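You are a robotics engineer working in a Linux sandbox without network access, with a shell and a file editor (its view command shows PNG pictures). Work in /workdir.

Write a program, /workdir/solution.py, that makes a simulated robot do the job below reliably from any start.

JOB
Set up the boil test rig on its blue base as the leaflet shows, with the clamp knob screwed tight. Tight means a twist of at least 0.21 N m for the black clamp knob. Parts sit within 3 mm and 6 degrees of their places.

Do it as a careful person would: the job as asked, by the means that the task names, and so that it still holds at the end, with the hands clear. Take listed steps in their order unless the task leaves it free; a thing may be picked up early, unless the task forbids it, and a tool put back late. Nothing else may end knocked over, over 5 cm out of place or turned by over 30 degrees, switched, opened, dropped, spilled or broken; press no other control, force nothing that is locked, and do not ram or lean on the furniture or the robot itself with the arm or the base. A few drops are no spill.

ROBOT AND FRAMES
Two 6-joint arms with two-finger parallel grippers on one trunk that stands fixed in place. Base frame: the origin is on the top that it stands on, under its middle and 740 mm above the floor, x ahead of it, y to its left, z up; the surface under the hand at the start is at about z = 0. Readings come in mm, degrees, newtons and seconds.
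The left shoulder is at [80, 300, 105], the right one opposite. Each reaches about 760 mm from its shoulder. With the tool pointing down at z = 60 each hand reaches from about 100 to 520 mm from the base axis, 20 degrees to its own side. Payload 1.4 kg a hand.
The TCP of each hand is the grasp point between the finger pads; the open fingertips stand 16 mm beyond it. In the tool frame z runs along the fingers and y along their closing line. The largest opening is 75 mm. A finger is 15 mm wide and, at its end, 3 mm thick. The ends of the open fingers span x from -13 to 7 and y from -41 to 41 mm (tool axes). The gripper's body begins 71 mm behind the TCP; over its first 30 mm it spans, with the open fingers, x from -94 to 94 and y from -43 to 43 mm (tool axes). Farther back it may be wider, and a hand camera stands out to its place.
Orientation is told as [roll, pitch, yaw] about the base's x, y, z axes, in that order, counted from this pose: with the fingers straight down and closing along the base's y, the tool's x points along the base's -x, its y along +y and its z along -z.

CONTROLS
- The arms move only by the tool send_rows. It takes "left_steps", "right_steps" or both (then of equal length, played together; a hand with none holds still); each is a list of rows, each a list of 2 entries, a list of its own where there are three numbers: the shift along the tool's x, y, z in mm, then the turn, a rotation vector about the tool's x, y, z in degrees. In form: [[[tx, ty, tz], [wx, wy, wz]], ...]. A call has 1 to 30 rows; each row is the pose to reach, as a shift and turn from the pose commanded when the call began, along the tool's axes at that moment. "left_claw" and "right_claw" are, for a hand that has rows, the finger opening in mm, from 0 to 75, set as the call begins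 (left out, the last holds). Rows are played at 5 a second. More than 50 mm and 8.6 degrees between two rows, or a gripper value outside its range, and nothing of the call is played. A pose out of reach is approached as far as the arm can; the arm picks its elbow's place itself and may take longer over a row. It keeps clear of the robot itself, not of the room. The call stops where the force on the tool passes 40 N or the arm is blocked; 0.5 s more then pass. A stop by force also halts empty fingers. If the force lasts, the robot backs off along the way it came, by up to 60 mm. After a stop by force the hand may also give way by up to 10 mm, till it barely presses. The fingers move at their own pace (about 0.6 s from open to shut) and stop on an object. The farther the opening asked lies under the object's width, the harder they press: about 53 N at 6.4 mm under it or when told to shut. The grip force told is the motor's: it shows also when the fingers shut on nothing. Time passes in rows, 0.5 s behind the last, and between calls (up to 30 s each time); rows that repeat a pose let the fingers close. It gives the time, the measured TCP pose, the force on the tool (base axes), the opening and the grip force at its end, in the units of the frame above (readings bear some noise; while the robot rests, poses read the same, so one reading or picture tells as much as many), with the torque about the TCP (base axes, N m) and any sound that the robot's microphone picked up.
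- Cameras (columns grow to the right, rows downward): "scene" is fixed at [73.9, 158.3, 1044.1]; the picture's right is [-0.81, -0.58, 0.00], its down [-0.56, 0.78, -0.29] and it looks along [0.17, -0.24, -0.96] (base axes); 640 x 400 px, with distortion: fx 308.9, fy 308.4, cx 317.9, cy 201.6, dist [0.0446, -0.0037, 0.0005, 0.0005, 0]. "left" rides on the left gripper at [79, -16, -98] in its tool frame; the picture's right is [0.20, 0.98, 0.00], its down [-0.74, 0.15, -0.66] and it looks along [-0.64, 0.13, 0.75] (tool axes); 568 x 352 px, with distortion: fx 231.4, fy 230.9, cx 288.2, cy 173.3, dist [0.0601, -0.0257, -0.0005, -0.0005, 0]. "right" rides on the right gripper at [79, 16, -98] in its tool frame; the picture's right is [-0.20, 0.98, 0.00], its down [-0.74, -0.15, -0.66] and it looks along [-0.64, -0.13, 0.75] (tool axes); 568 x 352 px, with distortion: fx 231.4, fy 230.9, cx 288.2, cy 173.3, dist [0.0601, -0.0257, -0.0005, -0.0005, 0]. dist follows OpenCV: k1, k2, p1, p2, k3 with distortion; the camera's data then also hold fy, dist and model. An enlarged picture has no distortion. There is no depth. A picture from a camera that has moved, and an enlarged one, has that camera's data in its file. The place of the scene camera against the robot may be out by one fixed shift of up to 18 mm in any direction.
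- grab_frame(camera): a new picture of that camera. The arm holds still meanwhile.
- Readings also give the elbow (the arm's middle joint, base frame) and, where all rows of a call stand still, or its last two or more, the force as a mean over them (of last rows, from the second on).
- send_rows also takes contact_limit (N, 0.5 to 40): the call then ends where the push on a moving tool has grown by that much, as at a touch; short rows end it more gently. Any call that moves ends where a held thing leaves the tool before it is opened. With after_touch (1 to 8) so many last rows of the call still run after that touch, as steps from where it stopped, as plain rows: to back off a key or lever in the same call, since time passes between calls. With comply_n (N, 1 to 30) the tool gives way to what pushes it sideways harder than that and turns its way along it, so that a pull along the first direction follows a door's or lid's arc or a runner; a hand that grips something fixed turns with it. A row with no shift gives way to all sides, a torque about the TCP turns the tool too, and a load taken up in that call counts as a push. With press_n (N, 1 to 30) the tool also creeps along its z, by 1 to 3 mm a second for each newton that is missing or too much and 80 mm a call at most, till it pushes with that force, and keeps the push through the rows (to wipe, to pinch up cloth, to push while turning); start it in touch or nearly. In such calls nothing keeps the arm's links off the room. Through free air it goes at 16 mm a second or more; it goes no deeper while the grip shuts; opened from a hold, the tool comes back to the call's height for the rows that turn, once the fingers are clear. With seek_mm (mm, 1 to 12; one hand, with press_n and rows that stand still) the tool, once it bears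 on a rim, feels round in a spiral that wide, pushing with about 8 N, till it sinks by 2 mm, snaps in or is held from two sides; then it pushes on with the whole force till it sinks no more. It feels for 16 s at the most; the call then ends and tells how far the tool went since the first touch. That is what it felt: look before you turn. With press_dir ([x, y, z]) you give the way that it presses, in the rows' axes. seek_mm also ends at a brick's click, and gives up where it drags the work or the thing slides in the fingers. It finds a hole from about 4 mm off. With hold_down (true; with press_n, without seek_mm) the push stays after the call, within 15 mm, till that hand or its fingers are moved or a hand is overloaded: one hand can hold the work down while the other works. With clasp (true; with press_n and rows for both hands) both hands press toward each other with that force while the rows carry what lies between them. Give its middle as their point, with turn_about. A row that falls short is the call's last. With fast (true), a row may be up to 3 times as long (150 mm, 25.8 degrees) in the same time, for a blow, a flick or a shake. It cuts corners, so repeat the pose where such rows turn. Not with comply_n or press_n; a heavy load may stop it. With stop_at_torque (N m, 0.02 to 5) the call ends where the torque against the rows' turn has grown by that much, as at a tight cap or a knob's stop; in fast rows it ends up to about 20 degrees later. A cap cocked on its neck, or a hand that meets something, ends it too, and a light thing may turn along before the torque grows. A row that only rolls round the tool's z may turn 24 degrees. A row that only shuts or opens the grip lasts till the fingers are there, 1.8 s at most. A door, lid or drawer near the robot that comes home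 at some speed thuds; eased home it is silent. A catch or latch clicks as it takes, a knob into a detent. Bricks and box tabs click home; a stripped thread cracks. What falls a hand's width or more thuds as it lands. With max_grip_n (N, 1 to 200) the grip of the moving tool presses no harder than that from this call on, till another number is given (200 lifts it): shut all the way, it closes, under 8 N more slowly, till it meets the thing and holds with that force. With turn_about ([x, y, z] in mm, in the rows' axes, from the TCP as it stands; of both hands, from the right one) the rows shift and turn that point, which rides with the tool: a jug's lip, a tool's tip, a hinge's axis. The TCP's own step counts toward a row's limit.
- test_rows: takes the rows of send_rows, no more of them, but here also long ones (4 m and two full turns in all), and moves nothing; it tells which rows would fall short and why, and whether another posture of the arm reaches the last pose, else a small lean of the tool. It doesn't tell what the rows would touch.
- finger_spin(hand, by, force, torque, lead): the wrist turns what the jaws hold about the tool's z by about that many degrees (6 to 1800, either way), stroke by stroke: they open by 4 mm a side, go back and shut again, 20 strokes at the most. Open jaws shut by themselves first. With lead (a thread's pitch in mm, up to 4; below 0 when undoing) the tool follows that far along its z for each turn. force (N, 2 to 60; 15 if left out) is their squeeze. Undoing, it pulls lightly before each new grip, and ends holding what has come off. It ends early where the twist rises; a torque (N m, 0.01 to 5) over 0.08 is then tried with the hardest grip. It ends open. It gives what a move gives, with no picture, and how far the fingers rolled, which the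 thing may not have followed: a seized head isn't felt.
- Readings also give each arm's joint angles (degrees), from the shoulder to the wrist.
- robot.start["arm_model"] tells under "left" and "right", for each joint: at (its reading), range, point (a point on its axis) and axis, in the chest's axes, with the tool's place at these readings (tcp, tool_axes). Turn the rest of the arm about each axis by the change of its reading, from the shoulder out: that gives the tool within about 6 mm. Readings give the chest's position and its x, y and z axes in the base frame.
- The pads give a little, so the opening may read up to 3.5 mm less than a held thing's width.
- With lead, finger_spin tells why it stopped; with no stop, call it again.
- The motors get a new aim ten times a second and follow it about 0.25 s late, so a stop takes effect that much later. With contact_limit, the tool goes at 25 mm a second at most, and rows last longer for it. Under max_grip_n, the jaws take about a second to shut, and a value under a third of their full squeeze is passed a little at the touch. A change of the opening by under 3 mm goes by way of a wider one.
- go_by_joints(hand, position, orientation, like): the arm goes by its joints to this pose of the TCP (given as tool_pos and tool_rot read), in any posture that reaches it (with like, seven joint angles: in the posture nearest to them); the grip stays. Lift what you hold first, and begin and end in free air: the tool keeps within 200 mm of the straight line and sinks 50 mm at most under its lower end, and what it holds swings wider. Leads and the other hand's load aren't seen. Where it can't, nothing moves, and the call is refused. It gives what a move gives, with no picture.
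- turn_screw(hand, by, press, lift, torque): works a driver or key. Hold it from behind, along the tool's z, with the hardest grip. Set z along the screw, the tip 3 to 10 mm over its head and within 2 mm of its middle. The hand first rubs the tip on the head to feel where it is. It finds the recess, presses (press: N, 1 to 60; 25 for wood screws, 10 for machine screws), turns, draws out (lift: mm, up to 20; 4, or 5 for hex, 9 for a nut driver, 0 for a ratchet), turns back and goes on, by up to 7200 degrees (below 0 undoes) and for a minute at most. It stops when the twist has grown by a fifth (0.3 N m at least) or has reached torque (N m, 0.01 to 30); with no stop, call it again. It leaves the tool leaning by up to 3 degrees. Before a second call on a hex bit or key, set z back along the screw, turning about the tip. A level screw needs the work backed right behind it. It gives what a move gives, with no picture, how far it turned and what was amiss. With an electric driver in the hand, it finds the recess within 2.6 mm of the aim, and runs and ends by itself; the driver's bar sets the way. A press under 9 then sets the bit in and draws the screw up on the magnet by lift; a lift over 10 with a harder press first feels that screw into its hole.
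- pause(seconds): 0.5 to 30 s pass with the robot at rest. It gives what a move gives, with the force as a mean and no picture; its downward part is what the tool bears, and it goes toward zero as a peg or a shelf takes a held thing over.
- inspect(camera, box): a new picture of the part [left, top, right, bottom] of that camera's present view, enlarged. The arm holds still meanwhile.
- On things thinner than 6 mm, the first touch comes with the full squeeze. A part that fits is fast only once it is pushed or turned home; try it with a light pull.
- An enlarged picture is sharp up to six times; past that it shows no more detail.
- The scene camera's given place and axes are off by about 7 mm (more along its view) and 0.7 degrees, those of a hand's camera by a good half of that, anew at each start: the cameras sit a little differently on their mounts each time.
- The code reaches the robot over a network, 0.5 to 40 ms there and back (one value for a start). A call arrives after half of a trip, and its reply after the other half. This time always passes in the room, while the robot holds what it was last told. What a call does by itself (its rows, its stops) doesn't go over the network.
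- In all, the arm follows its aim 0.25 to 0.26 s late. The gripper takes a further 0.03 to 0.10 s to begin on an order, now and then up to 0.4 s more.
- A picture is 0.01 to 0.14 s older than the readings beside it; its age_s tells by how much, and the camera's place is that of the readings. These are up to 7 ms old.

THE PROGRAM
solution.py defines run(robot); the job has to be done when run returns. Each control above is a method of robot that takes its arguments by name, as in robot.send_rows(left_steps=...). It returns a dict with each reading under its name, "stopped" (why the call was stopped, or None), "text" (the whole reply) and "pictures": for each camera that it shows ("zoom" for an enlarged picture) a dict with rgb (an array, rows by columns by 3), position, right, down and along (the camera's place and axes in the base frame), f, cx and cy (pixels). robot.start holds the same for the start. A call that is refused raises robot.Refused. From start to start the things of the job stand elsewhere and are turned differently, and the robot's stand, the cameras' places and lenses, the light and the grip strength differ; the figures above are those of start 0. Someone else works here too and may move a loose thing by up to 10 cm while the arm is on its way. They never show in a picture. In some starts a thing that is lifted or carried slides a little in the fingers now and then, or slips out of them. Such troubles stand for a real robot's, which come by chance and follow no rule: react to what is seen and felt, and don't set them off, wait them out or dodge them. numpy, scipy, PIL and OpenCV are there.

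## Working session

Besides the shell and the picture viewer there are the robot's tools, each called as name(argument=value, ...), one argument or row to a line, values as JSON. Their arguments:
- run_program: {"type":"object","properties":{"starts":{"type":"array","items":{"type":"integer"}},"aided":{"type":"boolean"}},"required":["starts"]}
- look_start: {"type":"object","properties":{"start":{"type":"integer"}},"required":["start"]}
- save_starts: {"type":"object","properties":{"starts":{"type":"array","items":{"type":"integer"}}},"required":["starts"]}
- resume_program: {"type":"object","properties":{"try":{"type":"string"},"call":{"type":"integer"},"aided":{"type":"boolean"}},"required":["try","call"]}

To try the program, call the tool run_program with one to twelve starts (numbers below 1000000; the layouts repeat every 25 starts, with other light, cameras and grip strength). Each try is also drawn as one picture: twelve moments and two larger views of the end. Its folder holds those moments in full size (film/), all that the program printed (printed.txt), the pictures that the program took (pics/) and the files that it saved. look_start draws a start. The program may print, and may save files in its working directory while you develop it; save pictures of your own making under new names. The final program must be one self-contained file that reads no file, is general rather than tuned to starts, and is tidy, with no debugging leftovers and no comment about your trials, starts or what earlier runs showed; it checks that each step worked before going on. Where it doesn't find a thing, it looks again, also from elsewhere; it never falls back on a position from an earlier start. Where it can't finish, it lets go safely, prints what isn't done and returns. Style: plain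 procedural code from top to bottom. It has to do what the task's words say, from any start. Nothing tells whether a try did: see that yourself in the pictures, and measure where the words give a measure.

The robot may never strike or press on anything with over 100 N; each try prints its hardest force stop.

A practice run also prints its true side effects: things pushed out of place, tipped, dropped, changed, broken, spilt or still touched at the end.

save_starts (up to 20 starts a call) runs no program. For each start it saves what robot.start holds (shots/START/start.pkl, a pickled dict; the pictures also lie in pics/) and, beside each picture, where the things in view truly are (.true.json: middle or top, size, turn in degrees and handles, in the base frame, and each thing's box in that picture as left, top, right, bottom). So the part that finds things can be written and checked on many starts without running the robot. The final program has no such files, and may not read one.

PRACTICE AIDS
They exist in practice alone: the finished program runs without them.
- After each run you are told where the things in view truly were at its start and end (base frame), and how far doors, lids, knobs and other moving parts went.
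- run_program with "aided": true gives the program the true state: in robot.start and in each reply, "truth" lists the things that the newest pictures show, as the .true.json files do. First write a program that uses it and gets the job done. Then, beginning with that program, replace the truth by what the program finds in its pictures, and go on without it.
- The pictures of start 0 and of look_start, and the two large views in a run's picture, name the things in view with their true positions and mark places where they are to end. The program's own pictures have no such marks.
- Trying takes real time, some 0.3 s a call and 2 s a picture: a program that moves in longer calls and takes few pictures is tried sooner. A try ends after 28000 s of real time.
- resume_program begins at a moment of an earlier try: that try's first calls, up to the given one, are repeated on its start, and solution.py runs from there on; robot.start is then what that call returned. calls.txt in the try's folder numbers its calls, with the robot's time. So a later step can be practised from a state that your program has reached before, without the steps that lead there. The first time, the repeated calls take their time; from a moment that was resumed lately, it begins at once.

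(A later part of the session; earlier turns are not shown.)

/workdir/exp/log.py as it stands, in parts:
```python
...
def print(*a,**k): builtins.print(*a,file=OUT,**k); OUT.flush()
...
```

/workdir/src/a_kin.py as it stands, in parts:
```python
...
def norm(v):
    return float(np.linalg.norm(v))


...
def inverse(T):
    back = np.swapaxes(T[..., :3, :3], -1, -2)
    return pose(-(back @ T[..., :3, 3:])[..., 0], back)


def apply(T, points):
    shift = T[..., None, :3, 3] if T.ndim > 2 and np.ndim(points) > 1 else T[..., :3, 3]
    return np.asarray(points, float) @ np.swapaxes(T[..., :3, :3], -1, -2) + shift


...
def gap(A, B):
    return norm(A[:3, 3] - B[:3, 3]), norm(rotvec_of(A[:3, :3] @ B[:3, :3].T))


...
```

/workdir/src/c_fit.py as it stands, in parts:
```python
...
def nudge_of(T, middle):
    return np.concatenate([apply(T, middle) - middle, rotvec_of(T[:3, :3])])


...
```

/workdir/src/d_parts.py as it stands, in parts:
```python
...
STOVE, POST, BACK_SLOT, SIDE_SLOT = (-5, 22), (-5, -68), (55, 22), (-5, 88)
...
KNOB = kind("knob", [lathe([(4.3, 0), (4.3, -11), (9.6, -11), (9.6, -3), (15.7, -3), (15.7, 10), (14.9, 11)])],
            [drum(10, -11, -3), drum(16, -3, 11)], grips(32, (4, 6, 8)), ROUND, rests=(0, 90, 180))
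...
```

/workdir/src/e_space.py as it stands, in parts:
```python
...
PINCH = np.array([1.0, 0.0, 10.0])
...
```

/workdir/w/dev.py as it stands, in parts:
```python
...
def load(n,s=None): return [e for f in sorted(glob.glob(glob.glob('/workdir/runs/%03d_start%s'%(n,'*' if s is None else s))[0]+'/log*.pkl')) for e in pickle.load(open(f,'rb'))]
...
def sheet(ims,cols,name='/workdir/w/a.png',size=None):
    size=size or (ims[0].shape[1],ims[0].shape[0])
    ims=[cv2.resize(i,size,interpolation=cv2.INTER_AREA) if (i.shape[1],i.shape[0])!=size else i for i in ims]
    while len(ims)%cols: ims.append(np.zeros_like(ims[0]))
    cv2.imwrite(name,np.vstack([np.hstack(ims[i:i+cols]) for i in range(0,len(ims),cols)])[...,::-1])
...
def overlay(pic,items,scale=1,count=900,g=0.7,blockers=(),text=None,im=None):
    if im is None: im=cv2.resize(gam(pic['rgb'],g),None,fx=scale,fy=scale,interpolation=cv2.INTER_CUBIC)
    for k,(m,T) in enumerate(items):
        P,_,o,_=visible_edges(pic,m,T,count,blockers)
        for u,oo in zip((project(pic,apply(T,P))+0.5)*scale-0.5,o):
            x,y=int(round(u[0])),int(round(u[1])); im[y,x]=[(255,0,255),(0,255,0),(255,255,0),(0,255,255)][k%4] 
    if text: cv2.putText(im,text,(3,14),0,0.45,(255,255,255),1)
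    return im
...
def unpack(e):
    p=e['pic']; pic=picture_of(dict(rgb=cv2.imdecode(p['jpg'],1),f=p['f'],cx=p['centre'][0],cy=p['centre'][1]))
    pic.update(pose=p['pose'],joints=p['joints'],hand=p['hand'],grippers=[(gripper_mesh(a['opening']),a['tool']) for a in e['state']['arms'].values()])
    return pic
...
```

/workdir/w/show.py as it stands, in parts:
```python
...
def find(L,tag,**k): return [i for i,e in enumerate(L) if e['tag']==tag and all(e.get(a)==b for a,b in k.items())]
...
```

```bash
cd /workdir/w; cat > t2.py <<'E'
exec(open('show.py').read().split("\nif __name__")[0])
for s,t0,t1 in ((26,775,807),(35,668,697),(42,555,585)):
    L=load(32,s); print('--',s); base=None
    for i,e in enumerate(L):
        if e['tag']=='pic' and t0<e['reading']['time']<t1:
            B=e['state']['things'][0][1]
            if base is not None and gap(B,base)[0]>0.05: print(i,'BASE MOVED',nudge_of(inverse(base)@B,np.zeros(3)).round(1))
            base=B
        if e['tag'] in('trim','seated') and t0<L[e['n']]['reading']['time']<t1: print(i,'%.0f'%L[e['n']]['reading']['time'],e['tag'],e.get('hand','')[:1],'%.2f %.2f'%(e['share'],e['in_view']),e['off'].round(1))
E
python t2.py
```

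```text
-- 26
992 782 trim l 0.79 0.70 [-1.4 -1.   0.3 -0.   0.  -0.1]
996 782 trim l 0.79 0.88 [-1.4 -1.1  0.2 -0.   0.  -0.1]
999 782 trim r 0.67 0.77 [-0.1  0.6  0.6 -0.1  0.  -0.1]
1005 784 trim l 0.78 0.88 [-1.5 -1.  -0.   0.   0.1 -0.1]
1008 784 trim r 0.65 0.79 [-1.  -1.2 -0.  -0.3  0.3 -0.3]
1014 785 trim l 0.78 0.87 [-1.2 -1.   0.2  0.1  0.1 -0.1]
1017 785 trim r 0.66 0.81 [-0.9 -0.9  0.3 -0.3  0.2 -0.2]
1042 795 trim l 0.78 0.69 [-1.2 -0.7  0.2  0.   0.1 -0. ]
1046 795 trim l 0.80 0.85 [-1.2 -0.7  0.2  0.   0.1 -0.1]
1049 795 seated  0.82 0.87 [ 3.5  1.3 -1.4  0.9  2.8  0.1]
1053 BASE MOVED [ 2.   4.2  0.3  0.4 -0.2  0.1]
-- 35
860 672 trim r 0.71 0.22 [ 0.4  1.3  0.6  0.1 -0.1  0.1]
863 672 trim r 0.71 0.60 [ 0.3  1.3  0.6  0.1 -0.1  0.1]
866 672 trim l 0.78 0.55 [-0.7  0.   1.4  0.1 -0.2  0.1]
872 674 trim r 0.70 0.55 [ 0.3  1.2  0.3  0.1 -0.1  0.1]
875 674 trim l 0.77 0.59 [-2.   0.1  1.1  0.2 -0.  -0.1]
881 675 trim r 0.69 0.54 [ 0.3  1.1  0.1  0.1 -0.1  0.1]
884 675 trim l 0.78 0.62 [-2.4 -0.4  1.2  0.2 -0.  -0.2]
907 684 trim r 0.71 0.23 [ 0.1  1.1  0.1  0.  -0.   0.1]
910 684 trim r 0.70 0.46 [-0.1  1.1  0.2 -0.  -0.   0.2]
913 684 seated  0.58 1.00 [ 2.1  0.4 -1.8  0.2  1.8  0. ]
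-- 42
704 563 trim l 0.79 0.34 [-0.5  0.2 -0.6 -0.   0.  -0.4]
706 563 trim l 0.78 0.51 [-0.5  0.1 -0.7 -0.1  0.1 -0.4]
709 563 trim r 0.65 0.09 [ 0.4  0.1  0.3 -0.4 -0.6  0.7]
714 565 trim l 0.78 0.49 [-0.8 -0.1 -0.5 -0.1  0.2 -0.4]
717 565 trim r 0.66 0.15 [-0.1 -0.2 -0.9 -0.6 -0.6  0.6]
722 566 trim l 0.77 0.47 [-0.8 -0.1 -0.5 -0.1  0.1 -0.4]
725 566 trim r 0.66 0.20 [-0.7  0.4  0.1 -0.1 -0.4  0.6]
765 583 trim l 0.81 0.31 [-0.8  0.1 -0.6  0.1  0.1 -0.5]
767 583 trim l 0.78 0.45 [-0.8  0.  -0.6  0.1  0.  -0.5]
770 583 seated  0.61 0.77 [-1.6 -3.   2.7 -0.2  0.1  4.1]
```

```bash
cd /workdir; for s in 26 27 29 31 34 35 37 42 46; do grep -B1 -A1 'askew' runs/032_start$s/out.txt | grep -v '^--' | grep -v askew | sed "s/^/$s /; s/  */ /g" | cut -c1-150; done
```

```text
26 seen 0.47 1.00 misfit 1.8 [-3.6 -1.5 0. -0.5 -4.7]
26 973 s knob r 0.6 left -1.2/0 2 seen 0.58 1.00 misfit 0.5 [-0.3 -1.2 -1. 0.6 1.4]
27 seen 0.60 0.79 misfit 2.2 [-4.7 -1.1 1.6 -0.7 -0.3 -0.9]
27 672 s spacer l 0.3 left -0.7/0 2 seen 0.84 0.82 misfit 0.5 [ 0.2 0.7 1. -0.1 -0.1 -0.2]
27 seen 0.63 0.84 misfit 1.5 [-0.9 2.8 -1.6 0.5 2.8]
27 756 s pot r 0.2 left -0.6/0 2 seen 0.79 0.85 misfit 0.9 [ 1.6 1.5 -1.4 0.1 2.5]
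27 seen 0.57 1.00 misfit 1.8 [-3.4 -1.7 0.4 3.4 -2.1]
27 1343 s knob r 0.3 left -0.4/0 2 seen 0.65 1.00 misfit 0.3 [ 0.6 0.5 -0.8 0.5 0.5]
27 1753 s thermometer l 2.8 left 0.7/0 2 seen 0.52 1.00 misfit 1.6 [-1.1 3.3 -0.3 -2.1 1.7]
27 1808 s thermometer l 0.3 left 0.6/0 2 seen 0.65 0.68 misfit 0.6 [-0.4 0.9 0.6 2. 0.9]
27 1843 s draft screen l 2.6 left -1.7/0 2 seen 0.82 0.75 misfit 1.0 [-0. -2.3 0. 3.2 0.3 0.3]
27 1893 s draft screen l 0.6 left -0.2/0 2 seen 0.76 0.79 misfit 0.5 [ 1.1 -0.3 0.4 -0. 0.3 0.1]
29 773 s bung r 3.2 left -2.8/0 2 seen 0.87 0.83 misfit 1.0 [ 3.3 -0.4 -2.6 0.5 2.7]
29 815 s bung l 1.0 left -2.1/0 2 seen 0.74 0.87 misfit 0.6 [ 3.3 0.8 -3. 0.7 4. ]
29 1378 s thermometer l 2.7 left 2.1/0 2 seen 0.65 0.54 misfit 1.2 [-0.1 -2.6 -0. -0.1 1.5]
29 1432 s thermometer l 0.4 left 0.0/0 2 seen 0.71 0.64 misfit 0.4 [-0. -0.4 -0.4 2. 1.4]
29 1462 s draft screen l 4.4 left -0.9/0 2 seen 0.61 0.73 misfit 2.2 [-4.7 0.2 3.8 1.4 -0.5 -0.3]
29 1507 s draft screen l 0.8 left -1.1/0 2 seen 0.70 0.73 misfit 1.3 [-2.8 0.3 1. 0.9 -0. -0.3]
29 1539 s draft screen l 0.6 left -1.5/0 2 seen 0.76 0.72 misfit 0.7 [-0.4 1.4 0.3 -2.8 0.4 0.2]
31 771 s bung r 3.0 left -1.2/0 2 seen 0.85 0.88 misfit 1.1 [ 4.5 0.3 -2.4 -0. 2.6]
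31 811 s bung l 0.9 ! the fingers missed the bung
34 left 2.1/0 2 seen 0.65 0.94 misfit 1.0 [ 1.3 0. -0.3 2.9 3.3 0.3]
34 780 s probe arm r 0.7 left 0.2/0 2 seen 0.64 0.87 misfit 0.8 [-0.8 0.3 -1.1 -0.8 3.4 0. ]
34 seen 0.69 0.80 misfit 2.1 [-4.6 0.1 1.5 -0. -0.1 -0.5]
34 1437 s draft screen l 0.2 left -0.9/0 2 seen 0.82 0.53 misfit 0.8 [-0.5 1.8 0.2 -3.1 0.1 -0.1]
35 1304 s draft screen l 2.7 left -1.9/0 2 seen 0.78 0.77 misfit 1.1 [ 1. -2.3 -0.3 2.5 -0. 0.3]
35 1351 s draft screen l 0.6 left -1.0/0 2 seen 0.67 0.75 misfit 0.9 [-0.7 -1.9 1.6 2.8 -0.1 -0.4]
42 seen 0.61 0.77 misfit 1.6 [-1.6 -3. 2.7 -0.2 0.1 4.1]
42 588 s spacer l 0.2 left -0.8/0 2 seen 0.83 0.79 misfit 0.4 [-0.1 0.1 0.8 -0.7 0.1 -0.3]
46 838 s lid l 6.2 left 0.0/0 2 seen 0.74 0.90 misfit 1.0 [ 0.7 -2. -1.9 -0.2 3.6]
46 884 s lid l 2.7 left -1.0/0 2 seen 0.72 1.00 misfit 1.0 [ 0.6 -2. -1.7 0.7 2.3]
46 left -1.4/0 2 seen 0.91 0.88 misfit 1.4 [ 2.1 -3. -3. -0.3 2.9]
46 967 s bung l 1.2 left -1.1/0 2 seen 0.84 0.86 misfit 1.4 [ 1.5 -3. -2.1 0.1 2.4]
46 998 s bung l 1.1 ! the fingers missed the bung
46 seen 0.48 1.00 misfit 2.5 [-4.8 -2.5 -0.3 2.7 2.4]
46 1257 s knob l 0.4 left -0.7/0 2 seen 0.61 1.00 misfit 0.7 [ 1.6 -0.2 -0.2 1.3 2.6]
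```

```bash
cd /workdir/runs/032_start29; ls | grep -v -E '^(log_|ck_)'; ls film | head -20; ls pics | head -4; ls pics | wc -l; du -sh .; cut -c1-130 out.txt | sed 's/  */ /g' | head -16
```

```text
calls.txt
film
film.png
out.txt
pics
printed.txt
solution.py
00_0s.png
01_49s.png
02_107s.png
03_157s.png
04_247s.png
05_379s.png
06_583s.png
07_756s.png
08_934s.png
09_1093s.png
10_1348s.png
11_1630s.png
000_left.json
000_left.png
000_right.json
000_right.png
1182
176M	.
170.9 [315.4 80.96] 15
175 s heat tile l 2.7 left 1.0/0 2 seen 0.70 1.00 misfit 0.2 [ 0.4 -0.3 0.3 -0.2 -0.4]
218 s burner r 1.6 left -0.5/0 2 seen 0.67 0.88 misfit 0.2 [-0.4 0.2 0.6 0.2 -0.2]
275 s wick l 2.7 left -0.9/0 2 seen 0.71 0.77 misfit 0.6 [-0.4 -0.4 -0.5 -0.1 -0.3]
326 s simmer ring l 0.4 left -1.3/0 2 seen 0.83 0.71 misfit 0.9 [-1.3 -1.6 -0.5 -0.5 0.2]
379 s spacer r 7.7 regrip ! no free way for the right arm
401 s spacer r 3.2 held up at 121.5/0
 left 1.5/0 2 seen 0.78 0.81 misfit 0.7 [ 0.6 1.5 0.3 0.5 -0.3 -2.4]
476 s pot ring r 6.0 regrip513 s pot ring l 2.5 ! the pot ring is not where it was
544 s pot ring l 1.7 left -0.8/0 2 seen 0.53 0.75 misfit 0.5 [ 0.2 0.4 -0.7 -0.5 1.4 1.2]
605 s spacer r 6.2 left 1.0/0 2 seen 0.79 0.82 misfit 0.6 [ 0.3 1.3 1.2 -0.3 0.2 -0.8]
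666 s pot r 0.6 held up at 13.3/0
 base pushed [-3.8 0.2 0. -0.2 -0. 0.9]
 left -0.3/0 2 seen 0.73 0.82 misfit 0.4 [ 1. 0.4 -2.2 0.3 2.7]
726 s lid l 2.8 left -1.1/0 2 seen 0.73 1.00 misfit 0.5 [ 3. 0.4 -2.8 0.6 2.5]
773 s bung r 3.2 left -2.8/0 2 seen 0.87 0.83 misfit 1.0 [ 3.3 -0.4 -2.6 0.5 2.7]
```

View /workdir/runs/032_start46/film.png

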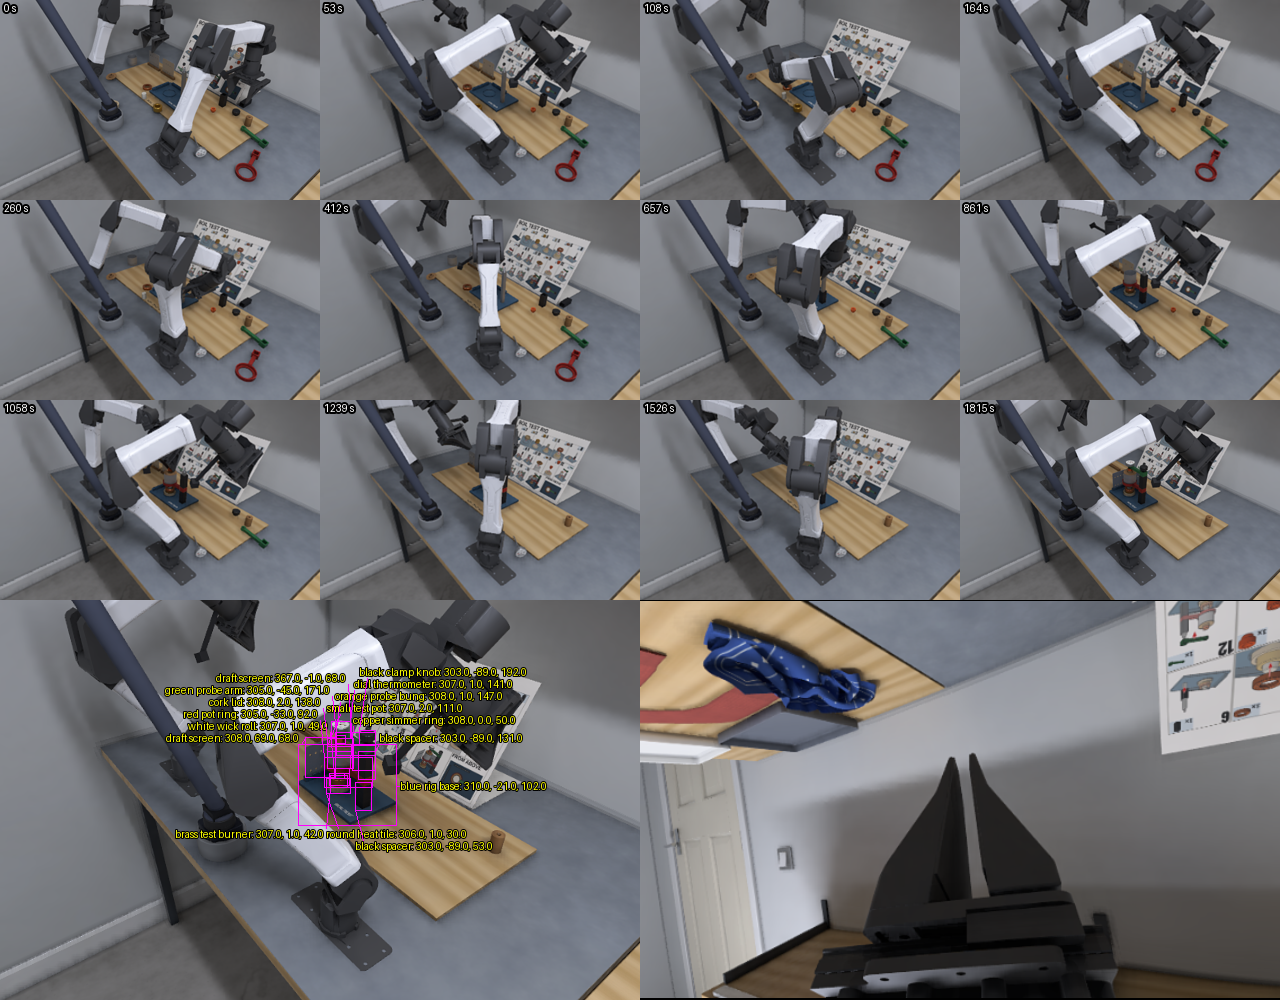

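```bash
cd /workdir/w; cat > t2.py <<'E'
exec(open('show.py').read().split("\nif __name__")[0])
for s in map(int,sys.argv[2:]):
    L=load(int(sys.argv[1]),s); print('--',s); line=''; B0=None
    ks=find(L,'knob'); 
    for i in range(ks[0],len(L)):
        e=L[i]
        if e['tag']=='knob':
            B0=e['base'] if B0 is None else B0
            print(line); line='%d h%.1f s%.2f b%s'%(i,e['height'],e['share'],nudge_of(inverse(B0)@e['base'],np.array([*POST,0]))[[0,1,5]].round(1))
        if e['tag']=='play' and e['by'][:2]==['set_claw','tighten'] and e['args']==(0,):
            h=e['hand']; line+=' |w%.0f o%.1f'%(e['reading'][h+'_grip_width'],norm((apply(e['tool'],PINCH)-apply(L[max(k for k in ks if k<i)]['base'],(*POST,0)))[:2]))
        if e['tag']=='twist' and (i>ks[-4]): line+=' %d'%(100*e['net'])
        if e['tag']=='twist' and norm(e['force'][:2])>6: line+='(F%.0f)'%norm(e['force'][:2])
    print(line)
E
python t2.py 32 29 46
```

```text
-- 29

1355 h190.4 s0.66 b[-0.  0.  0.] |w31 o1.0
1374 h190.3 s0.64 b[-1.1 -0.4 -0.1] |w30 o4.7
1392 h189.9 s0.63 b[ 0.1 -0.1 -0.5] |w31 o3.5(F7)
1410 h189.6 s0.63 b[ 0.2  1.5 -0.4] |w30 o4.9
1428 h189.3 s0.63 b[ 0.7  1.9 -0.6] |w31 o6.6
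1444 h189.2 s0.63 b[ 1.1  2.4 -0.8] |w31 o0.9 |w31 o0.9 |w31 o1.1
1485 h188.7 s0.56 b[-0.5  0.7 -0.7] |w31 o2.7(F6)
1503 h188.2 s0.60 b[-0.3  0.8 -0.8] |w31 o5.2(F7)
1521 h187.8 s0.63 b[ 0.1  2.3 -0.9] |w31 o3.8
1539 h187.3 s0.61 b[-0.7  1.2 -1.2] |w30 o2.6
1557 h186.8 s0.62 b[-0.9  1.  -1.4] |w31 o6.5
1574 h186.7 s0.63 b[-0.5  2.1 -1.5] |w31 o0.8 |w30 o1.3
1604 h185.9 s0.60 b[-2.   0.7 -1.3] |w31 o3.4
1630 h185.5 s0.66 b[-1.7  0.4 -1.4] |w30 o2.1
1656 h185.1 s0.68 b[-1.8  0.8 -1.4] |w31 o1.9
1682 h184.8 s0.65 b[-2.   0.8 -1.4] |w31 o2.9
1708 h184.5 s0.59 b[-2.1  1.  -1.4] |w30 o3.7
1734 h184.3 s0.57 b[-1.9  1.2 -1.4] |w31 o1.0 -1 -2 1 2 0 0 0
1760 h184.0 s0.57 b[-2.1  0.7 -1.4] |w31 o3.3 0 0 -1 1 0 0 -1
1786 h183.7 s0.52 b[-1.6  1.1 -1.4] |w30 o2.5 -9 0 -3 3 6 6 12
1812 h183.2 s0.50 b[-2.   0.9 -1.4] |w31 o4.0 24 24 35 35 38
-- 46

1760 h191.0 s0.70 b[ 0. -0.  0.] |w30 o0.7 |w30 o1.9
1790 h190.9 s0.67 b[-0.9  0.1 -0.1] |w30 o4.0
1808 h190.8 s0.69 b[-0.1  0.9 -0.4] |w30 o3.5
1826 h190.5 s0.66 b[-0.2  2.2 -0.6] |w30 o2.4
1844 h190.3 s0.65 b[-0.9  2.4 -0.8] |w30 o3.5
1862 h190.0 s0.63 b[-1.2  2.4 -1. ] |w30 o3.7
1880 h189.7 s0.62 b[-1.4  2.2 -1.1] |w30 o3.9
1898 h189.5 s0.63 b[-1.5  2.4 -1.2] |w30 o2.1
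1916 h189.2 s0.61 b[-1.7  2.5 -1.2] |w30 o2.2
1934 h188.8 s0.63 b[-1.7  2.4 -1.3] |w30 o1.9
1952 h188.7 s0.61 b[-2.4  2.6 -1.4] |w30 o3.7
1970 h188.4 s0.61 b[-2.3  2.7 -1.7] |w30 o2.3
1988 h188.0 s0.63 b[-3.2  2.6 -1.7] |w30 o2.9
2006 h187.6 s0.65 b[-3.4  2.6 -1.8] |w30 o2.9(F6)
2024 h187.2 s0.65 b[-3.9  3.  -1.9] |w30 o2.6
2042 h187.0 s0.61 b[-4.5  2.6 -2.1] |w30 o1.6
2060 h186.5 s0.63 b[-5.3  2.2 -2.1] |w30 o2.8
2078 h186.3 s0.62 b[-5.4  2.2 -2.2] |w30 o3.3
2096 h186.0 s0.59 b[-5.3  2.2 -2.4] |w30 o1.4
2114 h185.9 s0.59 b[-6.6  1.9 -2.5] |w30 o0.9
2138 h185.6 s0.50 b[-7.   1.6 -2.6] |w31 o2.4
2162 h185.7 s0.55 b[-7.   1.7 -2.6] |w31 o2.4 -2 -1 0 -2 0 2
2186 h185.7 s0.56 b[-6.8  1.8 -2.8] |w30 o2.0 0 -2 -1 0 2 5
2210 h185.7 s0.57 b[-7.1  1.6 -2.8] |w31 o3.1 8 21 32 35 36 44
2234 h185.3 s0.50 b[-6.6  1.8 -2.8] |w31 o2.2 41
```

```bash
cd /workdir/w; cat > t2.py <<'E'
exec(open('show.py').read().split("\nif __name__")[0])
ims=[]
for s,i in ((46,2210),(29,1812),(37,None)):
    L=load(32,s); i=i or find(L,'knob')[-1]; e=L[i]
    ns=[k for k in range(e['n'],i) if L[k]['tag']=='pic'][::2]
    for n in ns:
        pic=unpack(L[n]); B=e['base']; tr=[t for t in L[n:i] if t['tag']=='trim']
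        ims.append(overlay(pic,[(KNOB.shape,inverse(pic['pose'])@e['pose'])],g=0.5,count=300,text=f"{s} {e['height']:.1f}"))
sheet([ims[k] for k in (0,2,4,1,3,5)],3,size=(511,317))
E
python t2.py
```

```text
(no output)
```

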